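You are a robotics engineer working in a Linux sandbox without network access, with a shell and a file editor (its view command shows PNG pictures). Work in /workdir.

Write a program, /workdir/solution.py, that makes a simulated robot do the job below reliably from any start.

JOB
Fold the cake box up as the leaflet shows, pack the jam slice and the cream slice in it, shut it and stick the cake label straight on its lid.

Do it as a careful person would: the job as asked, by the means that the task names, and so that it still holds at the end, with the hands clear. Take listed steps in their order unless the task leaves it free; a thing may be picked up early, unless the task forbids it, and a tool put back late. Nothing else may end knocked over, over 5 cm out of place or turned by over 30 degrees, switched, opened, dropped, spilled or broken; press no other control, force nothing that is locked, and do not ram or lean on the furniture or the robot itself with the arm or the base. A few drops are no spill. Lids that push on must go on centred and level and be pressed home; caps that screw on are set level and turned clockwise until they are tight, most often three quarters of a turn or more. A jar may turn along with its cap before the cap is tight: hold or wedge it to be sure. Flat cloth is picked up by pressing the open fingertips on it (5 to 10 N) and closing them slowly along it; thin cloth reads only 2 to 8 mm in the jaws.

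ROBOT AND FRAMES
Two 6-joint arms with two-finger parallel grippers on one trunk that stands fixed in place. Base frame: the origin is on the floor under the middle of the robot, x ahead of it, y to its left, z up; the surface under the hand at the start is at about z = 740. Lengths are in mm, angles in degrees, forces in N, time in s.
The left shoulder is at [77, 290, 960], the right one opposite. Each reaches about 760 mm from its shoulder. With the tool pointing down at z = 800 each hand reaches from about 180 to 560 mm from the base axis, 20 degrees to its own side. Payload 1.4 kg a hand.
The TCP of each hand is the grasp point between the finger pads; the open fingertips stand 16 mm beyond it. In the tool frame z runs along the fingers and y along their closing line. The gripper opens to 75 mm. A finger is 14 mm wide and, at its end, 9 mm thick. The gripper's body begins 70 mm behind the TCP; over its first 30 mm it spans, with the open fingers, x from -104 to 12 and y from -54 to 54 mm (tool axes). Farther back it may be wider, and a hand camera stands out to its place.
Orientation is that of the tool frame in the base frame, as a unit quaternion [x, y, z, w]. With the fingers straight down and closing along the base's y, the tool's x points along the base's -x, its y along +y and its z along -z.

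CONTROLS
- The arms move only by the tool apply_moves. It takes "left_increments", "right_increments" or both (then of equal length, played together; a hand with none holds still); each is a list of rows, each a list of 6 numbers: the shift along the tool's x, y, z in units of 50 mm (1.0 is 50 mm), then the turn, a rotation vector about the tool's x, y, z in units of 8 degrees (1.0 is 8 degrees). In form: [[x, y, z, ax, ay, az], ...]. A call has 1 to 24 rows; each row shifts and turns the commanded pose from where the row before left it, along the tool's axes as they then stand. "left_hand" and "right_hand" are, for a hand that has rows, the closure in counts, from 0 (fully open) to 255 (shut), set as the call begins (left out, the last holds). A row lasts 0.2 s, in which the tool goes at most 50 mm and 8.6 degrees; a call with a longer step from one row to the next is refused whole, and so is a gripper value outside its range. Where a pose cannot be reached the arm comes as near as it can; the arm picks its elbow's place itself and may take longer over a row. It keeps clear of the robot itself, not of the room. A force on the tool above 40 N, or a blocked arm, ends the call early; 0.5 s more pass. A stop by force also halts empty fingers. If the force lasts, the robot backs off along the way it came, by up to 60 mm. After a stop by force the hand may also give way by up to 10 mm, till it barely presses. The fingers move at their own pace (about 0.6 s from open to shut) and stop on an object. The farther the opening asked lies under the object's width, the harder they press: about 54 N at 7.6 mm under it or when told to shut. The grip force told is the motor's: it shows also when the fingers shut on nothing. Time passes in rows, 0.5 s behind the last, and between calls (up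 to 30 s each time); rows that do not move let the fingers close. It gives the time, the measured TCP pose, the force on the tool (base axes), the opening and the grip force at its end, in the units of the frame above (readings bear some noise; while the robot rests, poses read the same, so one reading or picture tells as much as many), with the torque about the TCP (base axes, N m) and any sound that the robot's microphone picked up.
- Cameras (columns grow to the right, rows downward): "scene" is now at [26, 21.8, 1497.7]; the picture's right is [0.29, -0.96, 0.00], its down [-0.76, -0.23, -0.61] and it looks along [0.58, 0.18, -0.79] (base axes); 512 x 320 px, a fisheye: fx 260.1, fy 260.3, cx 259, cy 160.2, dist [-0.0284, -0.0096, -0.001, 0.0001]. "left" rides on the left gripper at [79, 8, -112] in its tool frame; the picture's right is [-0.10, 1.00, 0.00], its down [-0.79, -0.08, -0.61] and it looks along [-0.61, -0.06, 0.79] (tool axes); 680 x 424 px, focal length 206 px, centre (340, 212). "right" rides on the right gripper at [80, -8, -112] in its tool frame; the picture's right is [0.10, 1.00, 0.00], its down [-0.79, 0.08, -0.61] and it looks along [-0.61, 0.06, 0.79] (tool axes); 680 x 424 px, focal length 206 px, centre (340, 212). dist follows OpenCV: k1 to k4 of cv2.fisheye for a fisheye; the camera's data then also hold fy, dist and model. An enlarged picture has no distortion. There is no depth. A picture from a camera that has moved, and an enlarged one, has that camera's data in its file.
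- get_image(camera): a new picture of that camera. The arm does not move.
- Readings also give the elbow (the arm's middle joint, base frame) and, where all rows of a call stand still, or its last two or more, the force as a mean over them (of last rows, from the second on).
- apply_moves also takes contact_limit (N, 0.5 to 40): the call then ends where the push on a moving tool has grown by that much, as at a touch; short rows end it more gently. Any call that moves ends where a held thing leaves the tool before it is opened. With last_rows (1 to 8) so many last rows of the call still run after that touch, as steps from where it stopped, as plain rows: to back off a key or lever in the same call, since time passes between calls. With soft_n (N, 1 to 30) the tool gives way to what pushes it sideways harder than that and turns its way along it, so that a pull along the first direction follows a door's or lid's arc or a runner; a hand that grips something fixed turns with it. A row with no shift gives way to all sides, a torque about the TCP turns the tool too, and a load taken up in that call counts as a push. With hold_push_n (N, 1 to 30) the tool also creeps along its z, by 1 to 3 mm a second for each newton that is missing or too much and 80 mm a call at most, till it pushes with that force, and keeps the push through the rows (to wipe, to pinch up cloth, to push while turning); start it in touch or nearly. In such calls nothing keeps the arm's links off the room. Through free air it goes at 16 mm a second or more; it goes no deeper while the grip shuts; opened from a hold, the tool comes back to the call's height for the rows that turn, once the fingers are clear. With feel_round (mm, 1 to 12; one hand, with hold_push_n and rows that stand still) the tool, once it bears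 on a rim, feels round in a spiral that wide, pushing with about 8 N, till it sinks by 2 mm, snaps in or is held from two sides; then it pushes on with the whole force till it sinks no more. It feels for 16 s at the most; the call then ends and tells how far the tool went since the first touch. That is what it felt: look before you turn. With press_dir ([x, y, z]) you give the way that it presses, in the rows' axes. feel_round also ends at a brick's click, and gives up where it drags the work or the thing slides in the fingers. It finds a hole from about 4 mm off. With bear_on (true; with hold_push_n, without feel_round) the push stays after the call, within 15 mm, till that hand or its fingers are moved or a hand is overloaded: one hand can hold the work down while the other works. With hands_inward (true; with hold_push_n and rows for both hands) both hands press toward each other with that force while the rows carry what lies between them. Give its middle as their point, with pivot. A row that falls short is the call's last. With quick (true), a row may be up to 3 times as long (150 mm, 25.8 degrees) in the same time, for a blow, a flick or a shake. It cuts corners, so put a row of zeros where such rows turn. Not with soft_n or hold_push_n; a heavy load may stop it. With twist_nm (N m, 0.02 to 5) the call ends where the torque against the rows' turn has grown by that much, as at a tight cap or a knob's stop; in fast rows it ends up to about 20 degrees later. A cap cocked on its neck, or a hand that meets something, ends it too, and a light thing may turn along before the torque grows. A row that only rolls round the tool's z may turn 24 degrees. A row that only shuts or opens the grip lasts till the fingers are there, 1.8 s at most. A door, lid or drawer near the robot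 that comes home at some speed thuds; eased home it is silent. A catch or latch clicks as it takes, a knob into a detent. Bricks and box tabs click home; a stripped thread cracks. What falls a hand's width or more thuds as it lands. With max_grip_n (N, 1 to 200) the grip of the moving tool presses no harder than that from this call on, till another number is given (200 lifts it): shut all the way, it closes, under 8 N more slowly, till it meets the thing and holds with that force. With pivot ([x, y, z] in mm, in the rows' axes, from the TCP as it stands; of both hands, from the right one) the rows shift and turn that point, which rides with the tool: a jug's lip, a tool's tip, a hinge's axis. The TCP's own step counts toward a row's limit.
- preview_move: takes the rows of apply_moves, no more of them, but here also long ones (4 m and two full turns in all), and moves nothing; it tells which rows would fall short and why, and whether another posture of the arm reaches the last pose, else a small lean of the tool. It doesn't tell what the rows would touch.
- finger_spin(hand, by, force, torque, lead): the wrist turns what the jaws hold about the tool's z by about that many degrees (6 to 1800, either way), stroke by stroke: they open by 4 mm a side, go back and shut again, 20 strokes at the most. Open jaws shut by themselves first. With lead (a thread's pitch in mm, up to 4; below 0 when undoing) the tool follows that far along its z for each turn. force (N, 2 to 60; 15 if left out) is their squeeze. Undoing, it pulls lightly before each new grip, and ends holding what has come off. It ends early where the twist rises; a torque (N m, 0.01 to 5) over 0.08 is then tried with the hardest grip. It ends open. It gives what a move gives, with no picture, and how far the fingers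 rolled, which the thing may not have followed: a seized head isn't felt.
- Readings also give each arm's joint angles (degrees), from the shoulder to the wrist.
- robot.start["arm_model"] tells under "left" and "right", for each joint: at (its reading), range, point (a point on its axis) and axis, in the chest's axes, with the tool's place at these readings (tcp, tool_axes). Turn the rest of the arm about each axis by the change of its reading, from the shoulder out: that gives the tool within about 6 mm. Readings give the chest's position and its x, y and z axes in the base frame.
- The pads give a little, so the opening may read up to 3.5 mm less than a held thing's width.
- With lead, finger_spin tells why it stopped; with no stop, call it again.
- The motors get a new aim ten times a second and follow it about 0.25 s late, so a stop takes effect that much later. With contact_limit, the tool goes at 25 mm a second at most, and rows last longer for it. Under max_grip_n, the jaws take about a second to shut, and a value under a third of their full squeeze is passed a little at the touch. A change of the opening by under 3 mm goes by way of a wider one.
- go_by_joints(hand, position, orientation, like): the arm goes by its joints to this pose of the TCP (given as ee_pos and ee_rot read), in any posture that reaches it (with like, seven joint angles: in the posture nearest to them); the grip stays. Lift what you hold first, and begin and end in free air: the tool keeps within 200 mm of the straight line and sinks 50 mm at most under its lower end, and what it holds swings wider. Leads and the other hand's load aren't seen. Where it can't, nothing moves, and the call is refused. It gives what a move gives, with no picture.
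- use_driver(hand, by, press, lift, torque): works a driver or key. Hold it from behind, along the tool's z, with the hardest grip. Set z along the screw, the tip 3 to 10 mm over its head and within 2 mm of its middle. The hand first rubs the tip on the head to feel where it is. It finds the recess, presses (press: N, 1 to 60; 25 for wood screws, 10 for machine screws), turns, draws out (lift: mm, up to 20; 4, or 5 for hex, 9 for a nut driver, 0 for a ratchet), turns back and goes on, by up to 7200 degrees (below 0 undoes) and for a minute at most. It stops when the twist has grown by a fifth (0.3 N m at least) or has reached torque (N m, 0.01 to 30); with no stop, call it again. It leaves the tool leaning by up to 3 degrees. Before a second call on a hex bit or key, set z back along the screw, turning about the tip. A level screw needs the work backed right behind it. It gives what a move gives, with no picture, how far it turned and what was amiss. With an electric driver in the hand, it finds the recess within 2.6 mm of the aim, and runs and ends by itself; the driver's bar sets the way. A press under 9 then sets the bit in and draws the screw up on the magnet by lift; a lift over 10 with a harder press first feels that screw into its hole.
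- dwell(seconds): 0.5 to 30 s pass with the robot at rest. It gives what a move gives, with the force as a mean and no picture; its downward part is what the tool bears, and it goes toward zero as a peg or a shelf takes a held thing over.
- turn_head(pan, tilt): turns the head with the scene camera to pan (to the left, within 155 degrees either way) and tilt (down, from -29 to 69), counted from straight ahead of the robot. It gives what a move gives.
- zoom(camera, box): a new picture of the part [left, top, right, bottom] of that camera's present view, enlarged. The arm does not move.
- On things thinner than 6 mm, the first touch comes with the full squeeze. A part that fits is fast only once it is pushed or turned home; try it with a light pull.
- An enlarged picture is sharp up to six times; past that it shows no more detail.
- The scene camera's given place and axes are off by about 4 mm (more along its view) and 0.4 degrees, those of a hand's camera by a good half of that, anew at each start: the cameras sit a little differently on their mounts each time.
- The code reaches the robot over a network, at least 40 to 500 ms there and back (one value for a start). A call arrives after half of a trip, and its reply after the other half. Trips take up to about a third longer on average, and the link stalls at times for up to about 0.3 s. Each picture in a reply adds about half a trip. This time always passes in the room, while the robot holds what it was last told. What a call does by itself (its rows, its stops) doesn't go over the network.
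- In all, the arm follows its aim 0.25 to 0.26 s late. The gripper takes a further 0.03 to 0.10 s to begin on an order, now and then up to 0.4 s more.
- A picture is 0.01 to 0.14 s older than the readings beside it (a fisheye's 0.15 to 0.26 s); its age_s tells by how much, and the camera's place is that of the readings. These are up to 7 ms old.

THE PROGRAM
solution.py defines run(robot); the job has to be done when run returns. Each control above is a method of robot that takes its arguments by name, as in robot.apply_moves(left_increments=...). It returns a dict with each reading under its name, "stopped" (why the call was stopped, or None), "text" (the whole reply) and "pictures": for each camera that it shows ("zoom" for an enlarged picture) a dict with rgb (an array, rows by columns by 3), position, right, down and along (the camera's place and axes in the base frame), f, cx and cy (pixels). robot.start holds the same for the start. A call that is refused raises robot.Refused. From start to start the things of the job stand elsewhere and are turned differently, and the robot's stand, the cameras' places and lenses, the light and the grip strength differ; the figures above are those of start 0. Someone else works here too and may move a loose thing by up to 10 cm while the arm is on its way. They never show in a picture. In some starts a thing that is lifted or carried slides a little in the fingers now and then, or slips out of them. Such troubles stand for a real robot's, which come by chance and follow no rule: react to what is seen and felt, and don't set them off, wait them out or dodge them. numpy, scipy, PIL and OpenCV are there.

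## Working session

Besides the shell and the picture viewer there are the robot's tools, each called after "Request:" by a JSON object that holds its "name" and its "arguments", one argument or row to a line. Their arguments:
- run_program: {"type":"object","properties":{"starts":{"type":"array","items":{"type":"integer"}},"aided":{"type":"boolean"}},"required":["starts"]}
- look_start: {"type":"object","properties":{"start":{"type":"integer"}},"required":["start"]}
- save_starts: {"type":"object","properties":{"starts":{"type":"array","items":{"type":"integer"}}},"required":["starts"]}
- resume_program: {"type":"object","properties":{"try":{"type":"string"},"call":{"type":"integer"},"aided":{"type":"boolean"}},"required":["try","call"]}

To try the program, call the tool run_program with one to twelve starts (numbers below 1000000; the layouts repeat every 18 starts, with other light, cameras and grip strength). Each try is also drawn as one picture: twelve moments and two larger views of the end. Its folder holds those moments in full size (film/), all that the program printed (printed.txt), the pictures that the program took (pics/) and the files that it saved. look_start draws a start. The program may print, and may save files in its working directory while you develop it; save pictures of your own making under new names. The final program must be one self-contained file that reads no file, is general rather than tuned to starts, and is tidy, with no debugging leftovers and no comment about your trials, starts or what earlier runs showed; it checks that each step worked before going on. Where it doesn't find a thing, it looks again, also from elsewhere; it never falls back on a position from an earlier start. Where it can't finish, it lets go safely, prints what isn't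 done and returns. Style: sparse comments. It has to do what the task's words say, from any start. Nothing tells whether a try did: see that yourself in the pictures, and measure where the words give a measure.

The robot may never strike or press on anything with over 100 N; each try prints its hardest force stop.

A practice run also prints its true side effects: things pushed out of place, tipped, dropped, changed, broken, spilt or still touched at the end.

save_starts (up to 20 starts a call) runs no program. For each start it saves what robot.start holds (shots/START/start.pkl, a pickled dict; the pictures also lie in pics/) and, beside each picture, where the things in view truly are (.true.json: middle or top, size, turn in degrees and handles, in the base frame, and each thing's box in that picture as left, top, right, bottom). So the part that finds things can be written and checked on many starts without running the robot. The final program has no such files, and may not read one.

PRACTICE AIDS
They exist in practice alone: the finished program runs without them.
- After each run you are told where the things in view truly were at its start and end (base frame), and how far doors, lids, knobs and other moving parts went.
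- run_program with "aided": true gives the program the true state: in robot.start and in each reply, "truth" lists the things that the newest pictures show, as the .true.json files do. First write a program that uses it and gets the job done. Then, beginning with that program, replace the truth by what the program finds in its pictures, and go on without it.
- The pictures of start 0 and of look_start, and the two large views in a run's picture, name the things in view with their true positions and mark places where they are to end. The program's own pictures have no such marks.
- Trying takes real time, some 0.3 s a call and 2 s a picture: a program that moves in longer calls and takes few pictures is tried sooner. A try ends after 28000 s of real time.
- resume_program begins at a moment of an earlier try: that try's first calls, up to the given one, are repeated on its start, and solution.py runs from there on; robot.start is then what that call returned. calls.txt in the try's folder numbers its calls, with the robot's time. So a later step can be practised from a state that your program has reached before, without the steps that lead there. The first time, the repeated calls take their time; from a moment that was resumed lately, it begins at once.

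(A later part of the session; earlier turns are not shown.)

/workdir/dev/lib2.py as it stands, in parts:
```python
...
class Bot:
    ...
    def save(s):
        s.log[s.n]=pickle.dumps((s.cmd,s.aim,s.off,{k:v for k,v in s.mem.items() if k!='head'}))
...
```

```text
truly, parts that move: cake box front wall turns from 90 (shut) to 0 (open) degrees: 0 at the start, 0 to 156 on the way, 86.2 at the end; cake box right front ear turns from 90 (shut) to 0 (open) degrees: -0 at the start, -48.6 to 172 on the way, 89.3 at the end; cake box left inner wall turns from 90 (shut) to 0 (open) degrees: -0 at the start, -2.6 to 104.6 on the way, 90.1 at the end; cake box left wall top turns from 90 (shut) to 0 (open) degrees: -0 at the start, -0 to 150.5 on the way, 89.1 at the end; cake box left front ear turns from 90 (shut) to 0 (open) degrees: -0 at the start, -48.6 to 172 on the way, 89.3 at the end; cake box left outer wall turns from 90 (shut) to 0 (open) degrees: -0 at the start, -0.6 to 90 on the way, 89.5 at the end; cake box right outer wall turns from 90 (shut) to 0 (open) degrees: -0 at the start, -0.1 to 90.7 on the way, 89.5 at the end; cake box right wall top turns from 90 (shut) to 0 (open) degrees: -0 at the start, -0 to 145.8 on the way, 92.7 at the end

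start 203: the program ran to its end; ended at 777 s after 537 calls; force stops 0; side effects: none; picture: runs/093_start203/film.png
truly, at the start (base frame, mm): cake box middle [320.0, -40.0, 741.0], turned -117.0 degrees; jam slice middle [238.0, 159.0, 753.0], turned -88.0 degrees; cake box inside top [323.0, -42.0, 742.0], turned -117.0 degrees; cream slice middle [375.0, 386.0, 753.0], turned 69.0 degrees; cake label middle [353.0, -340.0, 815.0], turned -98.0 degrees; cake box right back ear middle [335.0, -164.0, 741.0], turned to 0.0 degrees (shut 90.0, open 0.0); cake box right outer wall middle [269.0, -139.0, 741.0], turned to -0.0 degrees (shut 90.0, open 0.0); cake box left front ear middle [305.0, 84.0, 741.0], turned to -0.0 degrees (shut 90.0, open 0.0); cake box right wall top middle [256.0, -165.0, 741.0], turned to -0.0 degrees (shut 90.0, open 0.0); cake box right inner wall middle [243.0, -189.0, 741.0], turned to -0.0 degrees (shut 90.0, open 0.0); cake box back wall middle [384.0, -73.0, 741.0], turned to -0.0 degrees (shut 90.0, open 0.0); cake box left wall top middle [384.0, 85.0, 741.0], turned to -0.0 degrees (shut 90.0, open 0.0); cake box right lid wing middle [403.0, -192.0, 741.0], turned to 0.0 degrees (shut 90.0, open 0.0); cake box left outer wall middle [371.0, 60.0, 741.0], turned to -0.0 degrees (shut 90.0, open 0.0); cake box left inner wall middle [397.0, 109.0, 741.0], turned to -0.0 degrees (shut 90.0, open 0.0); cake box right front ear middle [210.0, -99.0, 741.0], turned to -0.0 degrees (shut 90.0, open 0.0)
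truly, at the end (base frame, mm): cake box middle [355.0, -8.0, 741.0], turned -88.0 degrees; cream slice middle [352.0, 19.0, 755.0], turned 7.0 degrees; cake label middle [354.0, -30.0, 792.0], turned -88.0 degrees; label feeder middle [401.0, -347.0, 777.0], turned -98.0 degrees; cake box right wall top middle [358.0, -92.0, 793.0], turned to 90.6 degrees (shut 90.0, open 0.0); cake box right front ear middle [330.0, -93.0, 766.0], turned to 89.3 degrees (shut 90.0, open 0.0); cake box left wall top middle [352.0, 76.0, 793.0], turned to 95.5 degrees (shut 90.0, open 0.0); cake box right outer wall middle [358.0, -94.0, 767.0], turned to 89.4 degrees (shut 90.0, open 0.0); cake box right inner wall middle [358.0, -89.0, 768.0], turned to 88.6 degrees (shut 90.0, open 0.0); cake box right lid wing middle [360.0, -83.0, 772.0], turned to 98.4 degrees (shut 90.0, open 0.0); cake box left front ear middle [324.0, 74.0, 766.0], turned to 89.3 degrees (shut 90.0, open 0.0); cake box left outer wall middle [352.0, 78.0, 767.0], turned to 89.5 degrees (shut 90.0, open 0.0); cake box left inner wall middle [352.0, 73.0, 767.0], turned to 83.7 degrees (shut 90.0, open 0.0); cake box left lid wing middle [355.0, 69.0, 772.0], turned to 91.5 degrees (shut 90.0, open 0.0); cake box lid middle [358.0, -8.0, 791.0], turned to 94.5 degrees (shut 90.0, open 0.0); cake box front wall middle [307.0, -10.0, 767.0], turned to 86.4 degrees (shut 90.0, open 0.0)
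truly, parts that move: cake box right back ear turns from 90 (shut) to 0 (open) degrees: 0 at the start, -17.1 to 171.9 on the way, 89.3 at the end; cake box right outer wall turns from 90 (shut) to 0 (open) degrees: -0 at the start, -0.4 to 90.3 on the way, 89.4 at the end; cake box left front ear turns from 90 (shut) to 0 (open) degrees: -0 at the start, -45.3 to 172 on the way, 89.3 at the end; cake box right wall top turns from 90 (shut) to 0 (open) degrees: -0 at the start, -0 to 149.2 on the way, 90.6 at the end; cake box right inner wall turns from 90 (shut) to 0 (open) degrees: -0 at the start, -2.1 to 106.9 on the way, 88.6 at the end; cake box back wall turns from 90 (shut) to 0 (open) degrees: -0 at the start, -0.1 to 152.5 on the way, 88.2 at the end; cake box left wall top turns from 90 (shut) to 0 (open) degrees: -0 at the start, -0 to 144.2 on the way, 95.5 at the end; cake box right lid wing turns from 90 (shut) to 0 (open) degrees: 0 at the start, 0 to 172 on the way, 98.4 at the end

start 204: the program ran to its end; ended at 912 s after 552 calls; force stops 0; side effects: none; picture: runs/093_start204/film.png
truly, at the start (base frame, mm): cake box middle [459.0, -125.0, 741.0], turned -57.0 degrees; jam slice middle [643.0, 74.0, 755.0], turned -158.0 degrees; cake box inside top [462.0, -123.0, 742.0], turned -57.0 degrees; cream slice middle [425.0, 264.0, 753.0], turned 128.0 degrees; cake label middle [480.0, -500.0, 815.0], turned -75.0 degrees; cake box left inner wall middle [368.0, 16.0, 741.0], turned to 0.0 degrees (shut 90.0, open 0.0); cake box front wall middle [399.0, -164.0, 741.0], turned to -0.0 degrees (shut 90.0, open 0.0); cake box left wall top middle [383.0, -7.0, 741.0], turned to 0.0 degrees (shut 90.0, open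 0.0); cake box right front ear middle [456.0, -250.0, 741.0], turned to -0.0 degrees (shut 90.0, open 0.0); cake box left front ear middle [344.0, -76.0, 741.0], turned to -0.0 degrees (shut 90.0, open 0.0); cake box left outer wall middle [398.0, -31.0, 741.0], turned to 0.0 degrees (shut 90.0, open 0.0); cake box left back ear middle [462.0, 0.0, 741.0], turned to 0.0 degrees (shut 90.0, open 0.0); cake box right outer wall middle [520.0, -219.0, 741.0], turned to -0.0 degrees (shut 90.0, open 0.0); cake box right wall top middle [535.0, -243.0, 741.0], turned to -0.0 degrees (shut 90.0, open 0.0); cake box left lid wing middle [528.0, 34.0, 741.0], turned to 0.0 degrees (shut 90.0, open 0.0); cake box right inner wall middle [550.0, -266.0, 741.0], turned to -0.0 degrees (shut 90.0, open 0.0)
truly, at the end (base frame, mm): cake box middle [379.0, -15.0, 741.0], turned -87.0 degrees; jam slice middle [378.0, -49.0, 755.0], turned -178.0 degrees; cream slice middle [371.0, 14.0, 755.0], turned -177.0 degrees; cake label middle [378.0, -39.0, 792.0], turned -87.0 degrees; cake box right wall top middle [382.0, -99.0, 793.0], turned to 93.7 degrees (shut 90.0, open 0.0); cake box right outer wall middle [383.0, -101.0, 767.0], turned to 89.5 degrees (shut 90.0, open 0.0); cake box right inner wall middle [382.0, -96.0, 767.0], turned to 85.5 degrees (shut 90.0, open 0.0); cake box right lid wing middle [384.0, -90.0, 772.0], turned to 96.1 degrees (shut 90.0, open 0.0); cake box left wall top middle [375.0, 69.0, 793.0], turned to 92.1 degrees (shut 90.0, open 0.0); cake box left front ear middle [347.0, 67.0, 766.0], turned to 89.4 degrees (shut 90.0, open 0.0); cake box left outer wall middle [374.0, 71.0, 767.0], turned to 89.5 degrees (shut 90.0, open 0.0); cake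 box left inner wall middle [375.0, 66.0, 768.0], turned to 87.4 degrees (shut 90.0, open 0.0); cake box left lid wing middle [376.0, 60.0, 772.0], turned to 97.0 degrees (shut 90.0, open 0.0); cake box lid middle [380.0, -15.0, 791.0], turned to 93.1 degrees (shut 90.0, open 0.0); cake box front wall middle [332.0, -17.0, 767.0], turned to 87.9 degrees (shut 90.0, open 0.0); cake box tuck flap middle [335.0, -17.0, 766.0], turned to 86.2 degrees (shut 90.0, open 0.0)
truly, parts that move: cake box left inner wall turns from 90 (shut) to 0 (open) degrees: 0 at the start, -2 to 109.1 on the way, 87.4 at the end; cake box front wall turns from 90 (shut) to 0 (open) degrees: -0 at the start, -0 to 156.1 on the way, 87.9 at the end; cake box left wall top turns from 90 (shut) to 0 (open) degrees: 0 at the start, 0 to 149.6 on the way, 92.1 at the end; cake box right front ear turns from 90 (shut) to 0 (open) degrees: -0 at the start, -48.3 to 172 on the way, 89.4 at the end; cake box left front ear turns from 90 (shut) to 0 (open) degrees: -0 at the start, -48.3 to 172 on the way, 89.4 at the end; cake box left outer wall turns from 90 (shut) to 0 (open) degrees: 0 at the start, -0.7 to 90.1 on the way, 89.5 at the end; cake box left back ear turns from 90 (shut) to 0 (open) degrees: 0 at the start, -34.7 to 172 on the way, 89.4 at the end; cake box right outer wall turns from 90 (shut) to 0 (open) degrees: -0 at the start, -0.4 to 90.1 on the way, 89.5 at the end

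start 205: the program ran to its end; ended at 886 s after 577 calls; force stops 0; side effects: none; picture: runs/093_start205/film.png
truly, at the start (base frame, mm): cake box middle [379.0, -127.0, 741.0], turned 55.0 degrees; jam slice middle [387.0, 147.0, 753.0], turned -86.0 degrees; cake box inside top [376.0, -125.0, 742.0], turned 55.0 degrees; cream slice middle [286.0, 151.0, 753.0], turned -1.0 degrees; cake label middle [322.0, -426.0, 815.0], turned -68.0 degrees; label feeder middle [367.0, -408.0, 777.0], turned -68.0 degrees; cake box right lid wing middle [317.0, 35.0, 741.0], turned to 0.0 degrees (shut 90.0, open 0.0); cake box left front ear middle [378.0, -252.0, 741.0], turned to -0.0 degrees (shut 90.0, open 0.0); cake box tuck flap middle [207.0, -6.0, 741.0], turned to -0.0 degrees (shut 90.0, open 0.0); cake box lid middle [262.0, -45.0, 741.0], turned to -0.0 degrees (shut 90.0, open 0.0); cake box left wall top middle [299.0, -242.0, 741.0], turned to -0.0 degrees (shut 90.0, open 0.0); cake box left inner wall middle [283.0, -264.0, 741.0], turned to 0.0 degrees (shut 90.0, open 0.0); cake box left outer wall middle [315.0, -219.0, 741.0], turned to -0.0 degrees (shut 90.0, open 0.0); cake box right back ear middle [381.0, -2.0, 741.0], turned to 0.0 degrees (shut 90.0, open 0.0); cake box back wall middle [320.0, -86.0, 741.0], turned to -0.0 degrees (shut 90.0, open 0.0); cake box front wall middle [438.0, -168.0, 741.0], turned to 0.0 degrees (shut 90.0, open 0.0)
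truly, at the end (base frame, mm): cake box middle [357.0, -20.0, 741.0], turned -89.0 degrees; cream slice middle [357.0, 10.0, 755.0], turned 0.0 degrees; cake label middle [357.0, -42.0, 792.0], turned -90.0 degrees; label feeder middle [367.0, -408.0, 777.0], turned -68.0 degrees; cake box right wall top middle [358.0, -103.0, 793.0], turned to 92.8 degrees (shut 90.0, open 0.0); cake box right outer wall middle [358.0, -106.0, 767.0], turned to 89.5 degrees (shut 90.0, open 0.0); cake box right inner wall middle [358.0, -101.0, 767.0], turned to 86.4 degrees (shut 90.0, open 0.0); cake box right lid wing middle [361.0, -94.0, 772.0], turned to 99.8 degrees (shut 90.0, open 0.0); cake box left wall top middle [355.0, 64.0, 793.0], turned to 93.0 degrees (shut 90.0, open 0.0); cake box left outer wall middle [355.0, 66.0, 767.0], turned to 89.5 degrees (shut 90.0, open 0.0); cake box left inner wall middle [355.0, 61.0, 767.0], turned to 86.2 degrees (shut 90.0, open 0.0); cake box left lid wing middle [358.0, 57.0, 772.0], turned to 94.1 degrees (shut 90.0, open 0.0); cake box left back ear middle [382.0, 65.0, 766.0], turned to 89.3 degrees (shut 90.0, open 0.0); cake box lid middle [360.0, -20.0, 791.0], turned to 94.8 degrees (shut 90.0, open 0.0); cake box front wall middle [310.0, -21.0, 767.0], turned to 87.9 degrees (shut 90.0, open 0.0); cake box tuck flap middle [314.0, -20.0, 766.0], turned to 84.2 degrees (shut 90.0, open 0.0)
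truly, parts that move: cake box right lid wing turns from 90 (shut) to 0 (open) degrees: 0 at the start, 0 to 172 on the way, 99.8 at the end; cake box left front ear turns from 90 (shut) to 0 (open) degrees: -0 at the start, -41.3 to 172 on the way, 89.3 at the end; cake box tuck flap turns from 90 (shut) to 0 (open) degrees: -0 at the start, -0 to 115 on the way, 84.2 at the end; cake box lid turns from 90 (shut) to 0 (open) degrees: -0 at the start, -125.9 to 97.8 on the way, 94.8 at the end; cake box left wall top turns from 90 (shut) to 0 (open) degrees: -0 at the start, -0 to 143.4 on the way, 93 at the end; cake box left inner wall turns from 90 (shut) to 0 (open) degrees: 0 at the start, 0 to 103.6 on the way, 86.2 at the end; cake box left outer wall turns from 90 (shut) to 0 (open) degrees: -0 at the start, -0.3 to 90.3 on the way, 89.5 at the end; cake box right back ear turns from 90 (shut) to 0 (open) degrees: 0 at the start, -13.3 to 172 on the way, 89.3 at the end

start 206: the program ran to its end; ended at 870 s after 569 calls; force stops 0; side effects: bx label is still touched; picture: runs/093_start206/film.png
truly, at the start (base frame, mm): cake box middle [346.0, -60.0, 741.0], turned -92.0 degrees; jam slice middle [418.0, 227.0, 753.0], turned 145.0 degrees; cake box inside top [350.0, -60.0, 742.0], turned -92.0 degrees; cream slice middle [318.0, 160.0, 755.0], turned 158.0 degrees; cake label middle [471.0, -385.0, 815.0], turned -67.0 degrees; cake box right front ear middle [272.0, -160.0, 741.0], turned to -0.0 degrees (shut 90.0, open 0.0); cake box right outer wall middle [341.0, -172.0, 741.0], turned to -0.0 degrees (shut 90.0, open 0.0); cake box right wall top middle [340.0, -200.0, 741.0], turned to -0.0 degrees (shut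 90.0, open 0.0); cake box right inner wall middle [339.0, -227.0, 741.0], turned to -0.0 degrees (shut 90.0, open 0.0); cake box left front ear middle [279.0, 46.0, 741.0], turned to -0.0 degrees (shut 90.0, open 0.0); cake box front wall middle [274.0, -57.0, 741.0], turned to -0.0 degrees (shut 90.0, open 0.0); cake box left outer wall middle [350.0, 52.0, 741.0], turned to -0.0 degrees (shut 90.0, open 0.0); cake box right back ear middle [412.0, -165.0, 741.0], turned to 0.0 degrees (shut 90.0, open 0.0); cake box left wall top middle [351.0, 81.0, 741.0], turned to -0.0 degrees (shut 90.0, open 0.0); cake box left inner wall middle [352.0, 108.0, 741.0], turned to -0.0 degrees (shut 90.0, open 0.0); cake box back wall middle [418.0, -62.0, 741.0], turned to -0.0 degrees (shut 90.0, open 0.0)
truly, at the end (base frame, mm): cream slice middle [353.0, 12.0, 755.0], turned -178.0 degrees; cake label middle [316.0, -302.0, 933.0], turned -91.0 degrees; cake box right wall top middle [355.0, -105.0, 793.0], turned to 92.3 degrees (shut 90.0, open 0.0); cake box right outer wall middle [355.0, -107.0, 767.0], turned to 89.4 degrees (shut 90.0, open 0.0); cake box right lid wing middle [357.0, -95.0, 772.0], turned to 98.9 degrees (shut 90.0, open 0.0); cake box left wall top middle [348.0, 63.0, 793.0], turned to 94.9 degrees (shut 90.0, open 0.0); cake box left outer wall middle [348.0, 65.0, 767.0], turned to 89.5 degrees (shut 90.0, open 0.0); cake box left inner wall middle [348.0, 60.0, 767.0], turned to 84.3 degrees (shut 90.0, open 0.0); label feeder middle [516.0, -366.0, 777.0], turned -67.0 degrees; cake box left lid wing middle [351.0, 54.0, 772.0], turned to 98.1 degrees (shut 90.0, open 0.0); cake box left back ear middle [375.0, 64.0, 766.0], turned to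 89.4 degrees (shut 90.0, open 0.0); cake box lid middle [354.0, -21.0, 791.0], turned to 94.3 degrees (shut 90.0, open 0.0); cake box front wall middle [304.0, -23.0, 767.0], turned to 86.4 degrees (shut 90.0, open 0.0); cake box tuck flap middle [308.0, -23.0, 766.0], turned to 84.7 degrees (shut 90.0, open 0.0); cake box back wall middle [398.0, -19.0, 767.0], turned to 88.2 degrees (shut 90.0, open 0.0)
truly, parts that move: cake box right front ear turns from 90 (shut) to 0 (open) degrees: -0 at the start, -51.3 to 172 on the way, 89.3 at the end; cake box right outer wall turns from 90 (shut) to 0 (open) degrees: -0 at the start, -0.3 to 90.6 on the way, 89.4 at the end; cake box right wall top turns from 90 (shut) to 0 (open) degrees: -0 at the start, -0 to 149.1 on the way, 92.3 at the end; cake box right inner wall turns from 90 (shut) to 0 (open) degrees: -0 at the start, -0 to 102.8 on the way, 86.9 at the end; cake box left front ear turns from 90 (shut) to 0 (open) degrees: -0 at the start, -51.3 to 172 on the way, 89.3 at the end; cake box front wall turns from 90 (shut) to 0 (open) degrees: -0 at the start, -0 to 157.1 on the way, 86.4 at the end; cake box left outer wall turns from 90 (shut) to 0 (open) degrees: -0 at the start, -0.9 to 90 on the way, 89.5 at the end; cake box right back ear turns from 90 (shut) to 0 (open) degrees: 0 at the start, -22.7 to 172 on the way, 89.3 at the end
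Not done: sticking the label on (the cake label is not to be seen)

start 207: the program ran to its end; ended at 1039 s after 541 calls; force stops 0; side effects: none; picture: runs/093_start207/film.png
truly, at the start (base frame, mm): cake box middle [426.0, -101.0, 741.0], turned -87.0 degrees; jam slice middle [325.0, 173.0, 753.0], turned 31.0 degrees; cake box inside top [430.0, -101.0, 742.0], turned -87.0 degrees; cream slice middle [491.0, 178.0, 753.0], turned 36.0 degrees; cake label middle [411.0, -347.0, 815.0], turned -123.0 degrees; cake box left front ear middle [350.0, -2.0, 741.0], turned to -0.0 degrees (shut 90.0, open 0.0); cake box right front ear middle [361.0, -208.0, 741.0], turned to -0.0 degrees (shut 90.0, open 0.0); cake box front wall middle [354.0, -105.0, 741.0], turned to 0.0 degrees (shut 90.0, open 0.0); cake box left inner wall middle [417.0, 67.0, 741.0], turned to -0.0 degrees (shut 90.0, open 0.0); cake box left wall top middle [419.0, 39.0, 741.0], turned to -0.0 degrees (shut 90.0, open 0.0); cake box left outer wall middle [420.0, 11.0, 741.0], turned to 0.0 degrees (shut 90.0, open 0.0); cake box right outer wall middle [432.0, -213.0, 741.0], turned to 0.0 degrees (shut 90.0, open 0.0); cake box right wall top middle [433.0, -241.0, 741.0], turned to -0.0 degrees (shut 90.0, open 0.0); cake box right inner wall middle [435.0, -269.0, 741.0], turned to -0.0 degrees (shut 90.0, open 0.0); cake box right back ear middle [502.0, -200.0, 741.0], turned to 0.0 degrees (shut 90.0, open 0.0); cake box back wall middle [498.0, -97.0, 741.0], turned to -0.0 degrees (shut 90.0, open 0.0)
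truly, at the end (base frame, mm): cake box middle [357.0, -8.0, 741.0], turned -86.0 degrees; cream slice middle [357.0, 24.0, 755.0], turned 6.0 degrees; cake label middle [357.0, -30.0, 792.0], turned -86.0 degrees; label feeder middle [451.0, -374.0, 777.0], turned -123.0 degrees; cake box right wall top middle [363.0, -91.0, 793.0], turned to 94.0 degrees (shut 90.0, open 0.0); cake box left wall top middle [350.0, 76.0, 793.0], turned to 90.2 degrees (shut 90.0, open 0.0); cake box right front ear middle [335.0, -93.0, 767.0], turned to 89.3 degrees (shut 90.0, open 0.0); cake box right outer wall middle [363.0, -93.0, 767.0], turned to 89.5 degrees (shut 90.0, open 0.0); cake box right inner wall middle [363.0, -88.0, 767.0], turned to 85.2 degrees (shut 90.0, open 0.0); cake box right lid wing middle [363.0, -81.0, 772.0], turned to 100.8 degrees (shut 90.0, open 0.0); cake box left front ear middle [322.0, 74.0, 767.0], turned to 89.3 degrees (shut 90.0, open 0.0); cake box left outer wall middle [350.0, 78.0, 767.0], turned to 89.5 degrees (shut 90.0, open 0.0); cake box left inner wall middle [351.0, 73.0, 768.0], turned to 89.0 degrees (shut 90.0, open 0.0); cake box left lid wing middle [352.0, 67.0, 772.0], turned to 97.4 degrees (shut 90.0, open 0.0); cake box lid middle [358.0, -7.0, 791.0], turned to 92.5 degrees (shut 90.0, open 0.0); cake box front wall middle [309.0, -11.0, 767.0], turned to 85.8 degrees (shut 90.0, open 0.0)
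truly, parts that move: cake box left front ear turns from 90 (shut) to 0 (open) degrees: -0 at the start, -51.2 to 172 on the way, 89.3 at the end; cake box right front ear turns from 90 (shut) to 0 (open) degrees: -0 at the start, -51.2 to 172 on the way, 89.3 at the end; cake box front wall turns from 90 (shut) to 0 (open) degrees: 0 at the start, 0 to 156.8 on the way, 85.8 at the end; cake box left inner wall turns from 90 (shut) to 0 (open) degrees: -0 at the start, -0 to 104.7 on the way, 89 at the end; cake box left wall top turns from 90 (shut) to 0 (open) degrees: -0 at the start, -0 to 144.9 on the way, 90.2 at the end; cake box left outer wall turns from 90 (shut) to 0 (open) degrees: 0 at the start, -0.3 to 89.8 on the way, 89.5 at the end; cake box right outer wall turns from 90 (shut) to 0 (open) degrees: 0 at the start, -0.1 to 90.3 on the way, 89.5 at the end; cake box right wall top turns from 90 (shut) to 0 (open) degrees: -0 at the start, -0 to 146.9 on the way, 94 at the end

start 208: the program ran to its end; ended at 907 s after 547 calls; force stops 0; side effects: none; picture: runs/093_start208/film.png
truly, at the start (base frame, mm): cake box middle [427.0, -31.0, 741.0], turned -57.0 degrees; jam slice middle [444.0, 287.0, 753.0], turned -169.0 degrees; cake box inside top [430.0, -29.0, 742.0], turned -57.0 degrees; cream slice middle [578.0, 171.0, 755.0], turned -43.0 degrees; cake label middle [336.0, -307.0, 815.0], turned -120.0 degrees; cake box left inner wall middle [336.0, 110.0, 741.0], turned to -0.0 degrees (shut 90.0, open 0.0); cake box left wall top middle [351.0, 87.0, 741.0], turned to -0.0 degrees (shut 90.0, open 0.0); cake box front wall middle [367.0, -70.0, 741.0], turned to -0.0 degrees (shut 90.0, open 0.0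); cake box left outer wall middle [366.0, 63.0, 741.0], turned to 0.0 degrees (shut 90.0, open 0.0); cake box left front ear middle [312.0, 18.0, 741.0], turned to -0.0 degrees (shut 90.0, open 0.0); cake box right front ear middle [424.0, -156.0, 741.0], turned to -0.0 degrees (shut 90.0, open 0.0); cake box left back ear middle [430.0, 94.0, 741.0], turned to 0.0 degrees (shut 90.0, open 0.0); cake box right outer wall middle [488.0, -125.0, 741.0], turned to -0.0 degrees (shut 90.0, open 0.0); cake box left lid wing middle [496.0, 128.0, 741.0], turned to 0.0 degrees (shut 90.0, open 0.0); cake box right wall top middle [503.0, -149.0, 741.0], turned to -0.0 degrees (shut 90.0, open 0.0); label feeder middle [378.0, -330.0, 777.0], turned -120.0 degrees
truly, at the end (base frame, mm): cake box middle [356.0, 58.0, 741.0], turned -87.0 degrees; cream slice middle [352.0, 86.0, 755.0], turned 2.0 degrees; cake label middle [359.0, 38.0, 792.0], turned -87.0 degrees; label feeder middle [378.0, -330.0, 777.0], turned -120.0 degrees; cake box left wall top middle [352.0, 141.0, 793.0], turned to 92.7 degrees (shut 90.0, open 0.0); cake box left front ear middle [324.0, 140.0, 767.0], turned to 89.3 degrees (shut 90.0, open 0.0); cake box left outer wall middle [352.0, 144.0, 767.0], turned to 89.4 degrees (shut 90.0, open 0.0); cake box left inner wall middle [352.0, 138.0, 767.0], turned to 86.5 degrees (shut 90.0, open 0.0); cake box left lid wing middle [357.0, 134.0, 772.0], turned to 95.1 degrees (shut 90.0, open 0.0); cake box lid middle [361.0, 58.0, 791.0], turned to 96.7 degrees (shut 90.0, open 0.0); cake box front wall middle [308.0, 55.0, 767.0], turned to 86.0 degrees (shut 90.0, open 0.0); cake box tuck flap middle [314.0, 56.0, 766.0], turned to 82.1 degrees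 (shut 90.0, open 0.0); cake box back wall middle [404.0, 60.0, 767.0], turned to 85.9 degrees (shut 90.0, open 0.0); cake box right wall top middle [360.0, -26.0, 793.0], turned to 90.1 degrees (shut 90.0, open 0.0); cake box right front ear middle [332.0, -27.0, 767.0], turned to 89.3 degrees (shut 90.0, open 0.0); cake box right outer wall middle [360.0, -28.0, 767.0], turned to 89.4 degrees (shut 90.0, open 0.0)
truly, parts that move: cake box left inner wall turns from 90 (shut) to 0 (open) degrees: -0 at the start, -0.7 to 107.3 on the way, 86.5 at the end; cake box left wall top turns from 90 (shut) to 0 (open) degrees: -0 at the start, -0 to 146.1 on the way, 92.7 at the end; cake box front wall turns from 90 (shut) to 0 (open) degrees: -0 at the start, -0 to 157.6 on the way, 86 at the end; cake box left outer wall turns from 90 (shut) to 0 (open) degrees: 0 at the start, -0.8 to 89.9 on the way, 89.4 at the end; cake box left front ear turns from 90 (shut) to 0 (open) degrees: -0 at the start, -53.7 to 172 on the way, 89.3 at the end; cake box right front ear turns from 90 (shut) to 0 (open) degrees: -0 at the start, -53.7 to 172 on the way, 89.3 at the end; cake box left back ear turns from 90 (shut) to 0 (open) degrees: 0 at the start, -37.6 to 172 on the way, 89.3 at the end; cake box right outer wall turns from 90 (shut) to 0 (open) degrees: -0 at the start, -0 to 90.6 on the way, 89.4 at the end

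start 209: the program ran to its end; ended at 928 s after 583 calls; force stops 0; side effects: none; picture: runs/093_start209/film.png
truly, at the start (base frame, mm): cake box middle [463.0, -60.0, 741.0], turned 103.0 degrees; jam slice middle [464.0, 190.0, 753.0], turned -115.0 degrees; cake box inside top [459.0, -61.0, 742.0], turned 103.0 degrees; cream slice middle [286.0, 113.0, 753.0], turned 99.0 degrees; cake label middle [452.0, -402.0, 815.0], turned -86.0 degrees; cake box left lid wing middle [345.0, -187.0, 741.0], turned to 0.0 degrees (shut 90.0, open 0.0); cake box left back ear middle [418.0, -176.0, 741.0], turned to 0.0 degrees (shut 90.0, open 0.0); cake box left wall top middle [495.0, -197.0, 741.0], turned to -0.0 degrees (shut 90.0, open 0.0); cake box left inner wall middle [501.0, -224.0, 741.0], turned to -0.0 degrees (shut 90.0, open 0.0); cake box left outer wall middle [488.0, -169.0, 741.0], turned to -0.0 degrees (shut 90.0, open 0.0); cake box right back ear middle [371.0, 24.0, 741.0], turned to 0.0 degrees (shut 90.0, open 0.0); cake box right inner wall middle [425.0, 103.0, 741.0], turned to -0.0 degrees (shut 90.0, open 0.0); cake box lid middle [324.0, -92.0, 741.0], turned to -0.0 degrees (shut 90.0, open 0.0); cake box right lid wing middle [301.0, 1.0, 741.0], turned to 0.0 degrees (shut 90.0, open 0.0); cake box right wall top middle [431.0, 76.0, 741.0], turned to -0.0 degrees (shut 90.0, open 0.0); cake box back wall middle [393.0, -77.0, 741.0], turned to -0.0 degrees (shut 90.0, open 0.0)
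truly, at the end (base frame, mm): cake box middle [355.0, -22.0, 741.0], turned -88.0 degrees; cream slice middle [356.0, 11.0, 755.0], turned -177.0 degrees; cake label middle [355.0, -46.0, 792.0], turned -88.0 degrees; cake box right wall top middle [357.0, -106.0, 793.0], turned to 92.9 degrees (shut 90.0, open 0.0); cake box right outer wall middle [357.0, -108.0, 767.0], turned to 89.5 degrees (shut 90.0, open 0.0); cake box right inner wall middle [357.0, -103.0, 767.0], turned to 86.3 degrees (shut 90.0, open 0.0); cake box right lid wing middle [361.0, -96.0, 772.0], turned to 99.9 degrees (shut 90.0, open 0.0); cake box left wall top middle [352.0, 61.0, 793.0], turned to 93.0 degrees (shut 90.0, open 0.0); cake box left outer wall middle [352.0, 64.0, 767.0], turned to 89.5 degrees (shut 90.0, open 0.0); label feeder middle [500.0, -398.0, 777.0], turned -86.0 degrees; cake box left inner wall middle [352.0, 58.0, 767.0], turned to 86.2 degrees (shut 90.0, open 0.0); cake box left lid wing middle [356.0, 53.0, 772.0], turned to 95.5 degrees (shut 90.0, open 0.0); cake box left back ear middle [380.0, 62.0, 766.0], turned to 89.3 degrees (shut 90.0, open 0.0); cake box lid middle [359.0, -22.0, 791.0], turned to 95.7 degrees (shut 90.0, open 0.0); cake box front wall middle [308.0, -24.0, 767.0], turned to 88.7 degrees (shut 90.0, open 0.0); cake box tuck flap middle [312.0, -24.0, 766.0], turned to 83.3 degrees (shut 90.0, open 0.0)
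truly, parts that move: cake box left lid wing turns from 90 (shut) to 0 (open) degrees: 0 at the start, 0 to 172 on the way, 95.5 at the end; cake box left back ear turns from 90 (shut) to 0 (open) degrees: 0 at the start, -27.7 to 172 on the way, 89.3 at the end; cake box left wall top turns from 90 (shut) to 0 (open) degrees: -0 at the start, -0 to 145.8 on the way, 93 at the end; cake box left inner wall turns from 90 (shut) to 0 (open) degrees: -0 at the start, -0.3 to 106.1 on the way, 86.2 at the end; cake box left outer wall turns from 90 (shut) to 0 (open) degrees: -0 at the start, -0.4 to 89.8 on the way, 89.5 at the end; cake box right back ear turns from 90 (shut) to 0 (open) degrees: 0 at the start, -10.4 to 172 on the way, 89.3 at the end; cake box right inner wall turns from 90 (shut) to 0 (open) degrees: -0 at the start, -0.1 to 107.2 on the way, 86.3 at the end; cake box lid turns from 90 (shut) to 0 (open) degrees: -0 at the start, -126.7 to 97.8 on the way, 95.7 at the end

start 210: the program ran to its end; ended at 919 s after 546 calls; force stops 0; side effects: none; picture: runs/093_start210/film.png
truly, at the start (base frame, mm): cake box middle [348.0, -58.0, 741.0], turned -117.0 degrees; jam slice middle [409.0, 214.0, 753.0], turned -17.0 degrees; cake box inside top [352.0, -59.0, 742.0], turned -117.0 degrees; cream slice middle [520.0, 174.0, 753.0], turned 35.0 degrees; cake label middle [346.0, -393.0, 815.0], turned -117.0 degrees; cake box right back ear middle [364.0, -181.0, 741.0], turned to 0.0 degrees (shut 90.0, open 0.0); cake box right outer wall middle [297.0, -157.0, 741.0], turned to -0.0 degrees (shut 90.0, open 0.0); cake box right wall top middle [284.0, -182.0, 741.0], turned to -0.0 degrees (shut 90.0, open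 0.0); cake box right lid wing middle [432.0, -209.0, 741.0], turned to 0.0 degrees (shut 90.0, open 0.0); cake box right inner wall middle [272.0, -207.0, 741.0], turned to -0.0 degrees (shut 90.0, open 0.0); cake box back wall middle [413.0, -90.0, 741.0], turned to -0.0 degrees (shut 90.0, open 0.0); cake box lid middle [476.0, -123.0, 741.0], turned to -0.0 degrees (shut 90.0, open 0.0); cake box right front ear middle [239.0, -117.0, 741.0], turned to -0.0 degrees (shut 90.0, open 0.0); cake box left front ear middle [333.0, 66.0, 741.0], turned to -0.0 degrees (shut 90.0, open 0.0); cake box front wall middle [285.0, -25.0, 741.0], turned to 0.0 degrees (shut 90.0, open 0.0); cake box left wall top middle [412.0, 67.0, 741.0], turned to -0.0 degrees (shut 90.0, open 0.0)
truly, at the end (base frame, mm): cream slice middle [350.0, 4.0, 755.0], turned 4.0 degrees; cake label middle [350.0, -52.0, 792.0], turned -92.0 degrees; label feeder middle [388.0, -415.0, 777.0], turned -117.0 degrees; cake box right wall top middle [350.0, -113.0, 793.0], turned to 95.5 degrees (shut 90.0, open 0.0); cake box right front ear middle [322.0, -112.0, 766.0], turned to 89.4 degrees (shut 90.0, open 0.0); cake box right outer wall middle [350.0, -115.0, 767.0], turned to 89.5 degrees (shut 90.0, open 0.0); cake box right inner wall middle [350.0, -110.0, 767.0], turned to 83.7 degrees (shut 90.0, open 0.0); cake box right lid wing middle [350.0, -104.0, 772.0], turned to 97.7 degrees (shut 90.0, open 0.0); cake box left wall top middle [356.0, 54.0, 793.0], turned to 96.1 degrees (shut 90.0, open 0.0); cake box left front ear middle [328.0, 55.0, 766.0], turned to 89.4 degrees (shut 90.0, open 0.0); cake box left outer wall middle [356.0, 57.0, 767.0], turned to 89.5 degrees (shut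 90.0, open 0.0); cake box left inner wall middle [355.0, 51.0, 767.0], turned to 83.3 degrees (shut 90.0, open 0.0); cake box left lid wing middle [355.0, 45.0, 772.0], turned to 98.8 degrees (shut 90.0, open 0.0); cake box lid middle [352.0, -29.0, 791.0], turned to 91.2 degrees (shut 90.0, open 0.0); cake box front wall middle [305.0, -28.0, 767.0], turned to 86.7 degrees (shut 90.0, open 0.0); cake box tuck flap middle [308.0, -28.0, 766.0], turned to 88.3 degrees (shut 90.0, open 0.0)
truly, parts that move: cake box right back ear turns from 90 (shut) to 0 (open) degrees: 0 at the start, -11.1 to 172 on the way, 89.4 at the end; cake box right outer wall turns from 90 (shut) to 0 (open) degrees: -0 at the start, -0.5 to 90.4 on the way, 89.5 at the end; cake box right wall top turns from 90 (shut) to 0 (open) degrees: -0 at the start, -0 to 145.5 on the way, 95.5 at the end; cake box right lid wing turns from 90 (shut) to 0 (open) degrees: 0 at the start, 0 to 172 on the way, 97.7 at the end; cake box right inner wall turns from 90 (shut) to 0 (open) degrees: -0 at the start, -0 to 103.5 on the way, 83.7 at the end; cake box back wall turns from 90 (shut) to 0 (open) degrees: -0 at the start, -0.3 to 150.6 on the way, 91.5 at the end; cake box lid turns from 90 (shut) to 0 (open) degrees: -0 at the start, -119.8 to 96.3 on the way, 91.2 at the end; cake box right front ear turns from 90 (shut) to 0 (open) degrees: -0 at the start, -44.5 to 172 on the way, 89.4 at the end

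start 211: the program ran to its end; ended at 954 s after 558 calls; force stops 0; side effects: none; picture: runs/093_start211/film.png
truly, at the start (base frame, mm): cake box middle [466.0, -9.0, 741.0], turned -108.0 degrees; jam slice middle [516.0, 182.0, 755.0], turned 4.0 degrees; cake box inside top [470.0, -10.0, 742.0], turned -108.0 degrees; cream slice middle [400.0, 182.0, 753.0], turned 41.0 degrees; cake label middle [414.0, -450.0, 815.0], turned -68.0 degrees; cake box left front ear middle [432.0, 111.0, 741.0], turned to -0.0 degrees (shut 90.0, open 0.0); cake box front wall middle [398.0, 13.0, 741.0], turned to 0.0 degrees (shut 90.0, open 0.0); cake box right front ear middle [368.0, -85.0, 741.0], turned to -0.0 degrees (shut 90.0, open 0.0); cake box right inner wall middle [414.0, -169.0, 741.0], turned to -0.0 degrees (shut 90.0, open 0.0); cake box right wall top middle [423.0, -142.0, 741.0], turned to -0.0 degrees (shut 90.0, open 0.0); cake box right outer wall middle [432.0, -116.0, 741.0], turned to -0.0 degrees (shut 90.0, open 0.0); cake box left outer wall middle [501.0, 97.0, 741.0], turned to 0.0 degrees (shut 90.0, open 0.0); cake box left wall top middle [510.0, 124.0, 741.0], turned to -0.0 degrees (shut 90.0, open 0.0); cake box left inner wall middle [518.0, 151.0, 741.0], turned to -0.0 degrees (shut 90.0, open 0.0); cake box right back ear middle [501.0, -129.0, 741.0], turned to 0.0 degrees (shut 90.0, open 0.0); cake box left back ear middle [565.0, 67.0, 741.0], turned to 0.0 degrees (shut 90.0, open 0.0)
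truly, at the end (base frame, mm): cake box middle [381.0, -18.0, 741.0], turned -89.0 degrees; cream slice middle [375.0, 12.0, 755.0], turned 3.0 degrees; cake label middle [380.0, -43.0, 792.0], turned -89.0 degrees; cake box right wall top middle [382.0, -102.0, 793.0], turned to 95.4 degrees (shut 90.0, open 0.0); cake box right front ear middle [354.0, -102.0, 766.0], turned to 89.3 degrees (shut 90.0, open 0.0); cake box right outer wall middle [382.0, -104.0, 767.0], turned to 89.5 degrees (shut 90.0, open 0.0); cake box right inner wall middle [382.0, -99.0, 767.0], turned to 83.8 degrees (shut 90.0, open 0.0); cake box right lid wing middle [382.0, -92.0, 772.0], turned to 100.4 degrees (shut 90.0, open 0.0); label feeder middle [459.0, -432.0, 777.0], turned -68.0 degrees; cake box left wall top middle [379.0, 66.0, 793.0], turned to 94.6 degrees (shut 90.0, open 0.0); cake box left front ear middle [351.0, 65.0, 766.0], turned to 89.3 degrees (shut 90.0, open 0.0); cake box left outer wall middle [379.0, 68.0, 767.0], turned to 89.5 degrees (shut 90.0, open 0.0); cake box left inner wall middle [379.0, 63.0, 767.0], turned to 84.6 degrees (shut 90.0, open 0.0); cake box left lid wing middle [379.0, 57.0, 772.0], turned to 96.7 degrees (shut 90.0, open 0.0); cake box lid middle [380.0, -18.0, 791.0], turned to 91.2 degrees (shut 90.0, open 0.0); cake box front wall middle [333.0, -19.0, 767.0], turned to 86.4 degrees (shut 90.0, open 0.0)
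truly, parts that move: cake box left front ear turns from 90 (shut) to 0 (open) degrees: -0 at the start, -40.7 to 172 on the way, 89.3 at the end; cake box front wall turns from 90 (shut) to 0 (open) degrees: 0 at the start, 0 to 154 on the way, 86.4 at the end; cake box right front ear turns from 90 (shut) to 0 (open) degrees: -0 at the start, -40.7 to 172 on the way, 89.3 at the end; cake box right inner wall turns from 90 (shut) to 0 (open) degrees: -0 at the start, -0 to 104.6 on the way, 83.8 at the end; cake box right wall top turns from 90 (shut) to 0 (open) degrees: -0 at the start, -0 to 142.5 on the way, 95.4 at the end; cake box right outer wall turns from 90 (shut) to 0 (open) degrees: -0 at the start, -0.3 to 90.3 on the way, 89.5 at the end; cake box left outer wall turns from 90 (shut) to 0 (open) degrees: 0 at the start, -1.2 to 90.2 on the way, 89.5 at the end; cake box left wall top turns from 90 (shut) to 0 (open) degrees: -0 at the start, -0 to 141.4 on the way, 94.6 at the end
```

View /workdir/runs/093_start206/film.png

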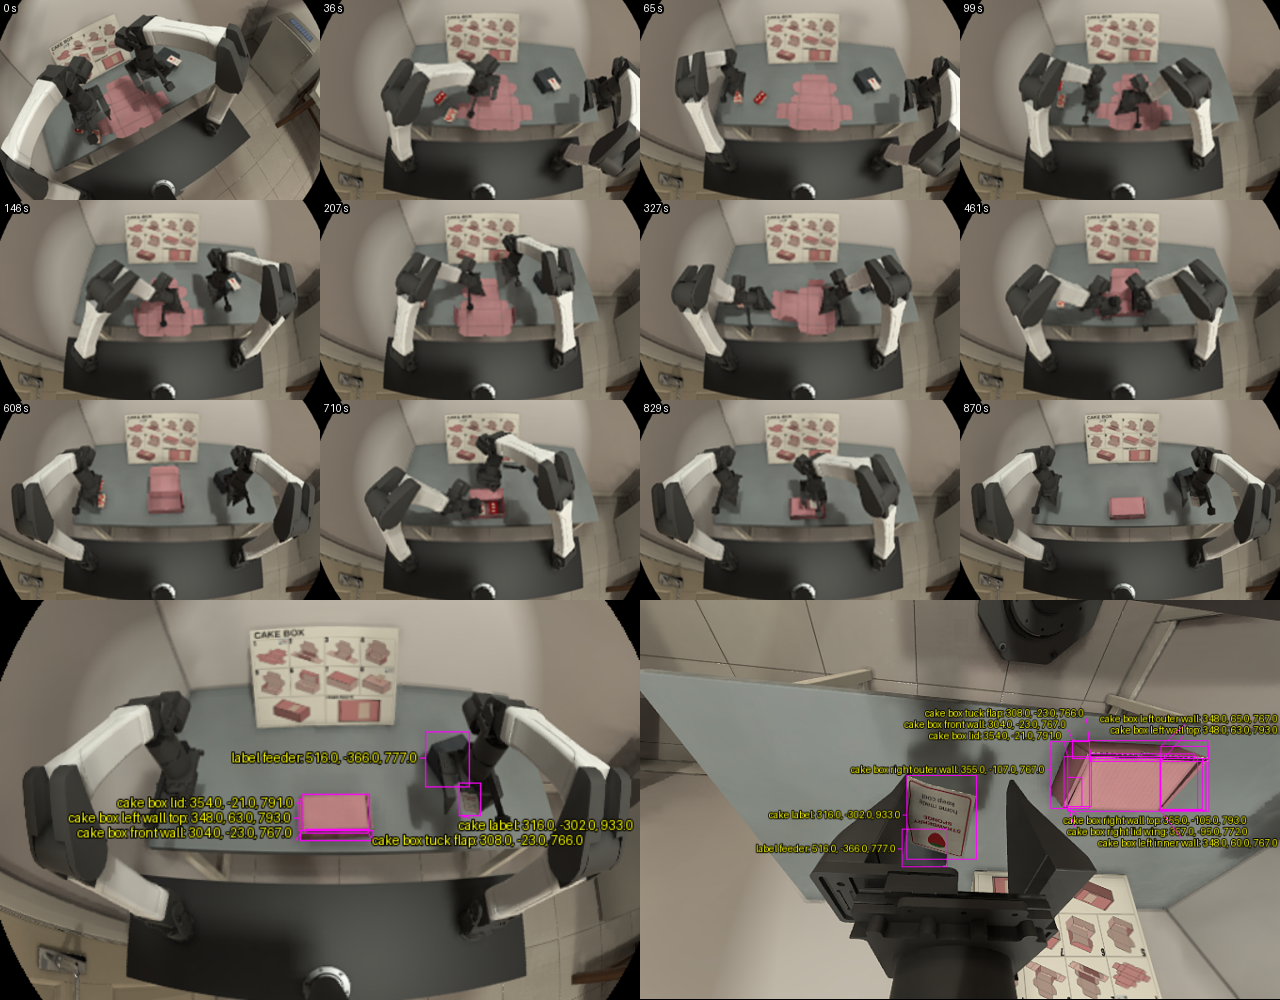

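```bash
cd /workdir && cat runs/093_start2*/printed.txt | sort | uniq -c | head -20; ls runs/093_start206 runs/093_start206/film; ls runs/093_start206/pics/*.png | tail -32; tail -60 runs/093_start206/calls.txt | cut -c1-170
```

```text
      1 Not done: sticking the label on (the cake label is not to be seen)
runs/093_start206:
calls.txt
film
film.png
pics
printed.txt
solution.py

runs/093_start206/film:
00_0s.png
01_36s.png
02_65s.png
03_99s.png
04_146s.png
05_207s.png
06_327s.png
07_461s.png
08_608s.png
09_710s.png
10_829s.png
11_870s.png
runs/093_start206/pics/449_zoom.png
runs/093_start206/pics/451_zoom.png
runs/093_start206/pics/454_zoom.png
runs/093_start206/pics/462_zoom.png
runs/093_start206/pics/533_zoom.png
runs/093_start206/pics/545_zoom.png
runs/093_start206/pics/547_zoom.png
runs/093_start206/pics/548_zoom.png
runs/093_start206/pics/553_right.png
runs/093_start206/pics/564_right.png
runs/093_start206/pics/566_right.png
runs/093_start206/pics/567_zoom.png
runs/093_start206/pics/569_zoom.png
runs/093_start206/pics/578_right.png
runs/093_start206/pics/581_right.png
runs/093_start206/pics/585_right.png
runs/093_start206/pics/594_zoom.png
runs/093_start206/pics/595_zoom.png
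runs/093_start206/pics/596_scene.png
runs/093_start206/pics/597_zoom.png
runs/093_start206/pics/599_right.png
runs/093_start206/pics/601_zoom.png
runs/093_start206/pics/603_right.png
runs/093_start206/pics/605_zoom.png
runs/093_start206/pics/608_zoom.png
runs/093_start206/pics/609_zoom.png
runs/093_start206/pics/610_scene.png
runs/093_start206/pics/611_zoom.png
runs/093_start206/pics/613_right.png
runs/093_start206/pics/615_zoom.png
runs/093_start206/pics/617_right.png
runs/093_start206/pics/619_zoom.png
510 800.3 s apply_moves
511 801.3 s apply_moves
512 802.4 s apply_moves
513 803.8 s apply_moves
514 804.0 s get_image
515 805.3 s apply_moves
516 805.5 s get_image
517 805.7 s zoom
518 809.7 s apply_moves
519 809.8 s zoom
520 810.8 s apply_moves
521 812.3 s apply_moves
522 813.1 s apply_moves
523 814.2 s apply_moves
524 815.3 s apply_moves
525 816.3 s apply_moves
526 817.4 s apply_moves
527 819.1 s apply_moves
528 819.2 s get_image
529 822.1 s apply_moves
530 823.8 s apply_moves
531 823.9 s get_image
532 826.8 s apply_moves
533 828.5 s apply_moves
534 828.6 s get_image
535 831.5 s apply_moves
536 832.4 s apply_moves
537 833.5 s apply_moves
538 835.1 s apply_moves
539 836.0 s go_by_joints
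540 838.0 s apply_moves
541 838.9 s go_by_joints
542 840.6 s apply_moves
543 840.7 s zoom
544 841.5 s zoom
545 842.1 s get_image
546 843.0 s zoom
547 844.8 s apply_moves
548 844.9 s get_image
549 846.5 s apply_moves
550 847.2 s zoom
551 849.6 s apply_moves
552 849.7 s get_image
553 851.9 s apply_moves
554 852.6 s zoom
555 854.5 s apply_moves
556 856.2 s apply_moves
557 856.4 s zoom
558 857.1 s zoom
559 857.6 s get_image
560 858.4 s zoom
561 860.2 s apply_moves
562 860.3 s get_image
563 861.9 s apply_moves
564 862.6 s zoom
565 865.0 s apply_moves
566 865.2 s get_image
567 867.4 s apply_moves
568 868.0 s zoom
569 870.0 s apply_moves
```

```bash
cd /workdir && python3 - <<'E'
from PIL import Image,ImageDraw
fs=['553','564','566','578','581','585']
im=Image.new('RGB',(3*480,2*360))
for i,f in enumerate(fs):
    a=Image.open(f'runs/093_start206/pics/{f}_right.png').crop((220,120,460,300)).resize((480,360),Image.LANCZOS)
    ImageDraw.Draw(a).text((4,4),f,fill='yellow'); im.paste(a,(i%3*480,i//3*360))
im.save('/tmp/a.png')
E
ls dev/
```

```text
bx.py
cal.py
cal1.py
cal2.py
cal3.py
cal4.py
cal5.py
cal6.py
cal7.py
cal8.py
calD.pkl
calE.pkl
card.py
cl0.py
cl1.py
cl2.py
cl3.py
cl4.py
coll1.py
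coll2.py
coll3.py
coll4.py
coll5.py
collD.pkl
collM.pkl
collS.pkl
collx.npy
dbg.py
deck1.py
ds.py
e1.py
e10.py
e11.py
e12.py
e13.py
e14.py
e15.py
e16.py
e17.py
e18.py
e19.py
e2.py
e20.py
e21.py
e22.py
e23.py
e24.py
e25.py
e26.py
e27.py
e28.py
e29.py
e3.py
e30.py
e31.py
e32.py
e33.py
e34.py
e35.py
e36.py
e37.py
e38.py
e39.py
e4.py
e40.py
e41.py
e42.py
e43.py
e5.py
e6.py
e60.py
e61.py
e62.py
e63.py
e7.py
e8.py
e9.py
ed.py
f0.py
f0_089.py
f0_091.py
f1.py
f1_089.py
f1_091.py
f2.py
f2_087.py
f2_089.py
f2_091.py
f3.py
f3_089.py
f3_091.py
fake.py
fake2.py
fake3.py
fin.py
fr.py
geo.py
geo2.py
ha.py
hl.py
hs.py
kin.py
kp.py
kp2.py
label0.py
lay.py
lb.py
lf.py
lh.py
lib0.py
lib1.py
lib2.py
lid.py
lt.py
lu.py
m1.py
m2.py
mk.py
mp.py
mq.py
mv.py
mv2.py
off.py
pk.py
recal.pkl
recal.py
rect.py
s1.py
s1_080.py
s1_old.py
s2.py
s3.py
s3_080.py
s3_083.py
sag.py
sh.py
sol_083.py
sup.py
t_hold.py
tev.py
tr.py
trk.py
vis.py
vis0.py
wh.py
x0.py
x1.py
x2.py
x3.py
x4.py
```

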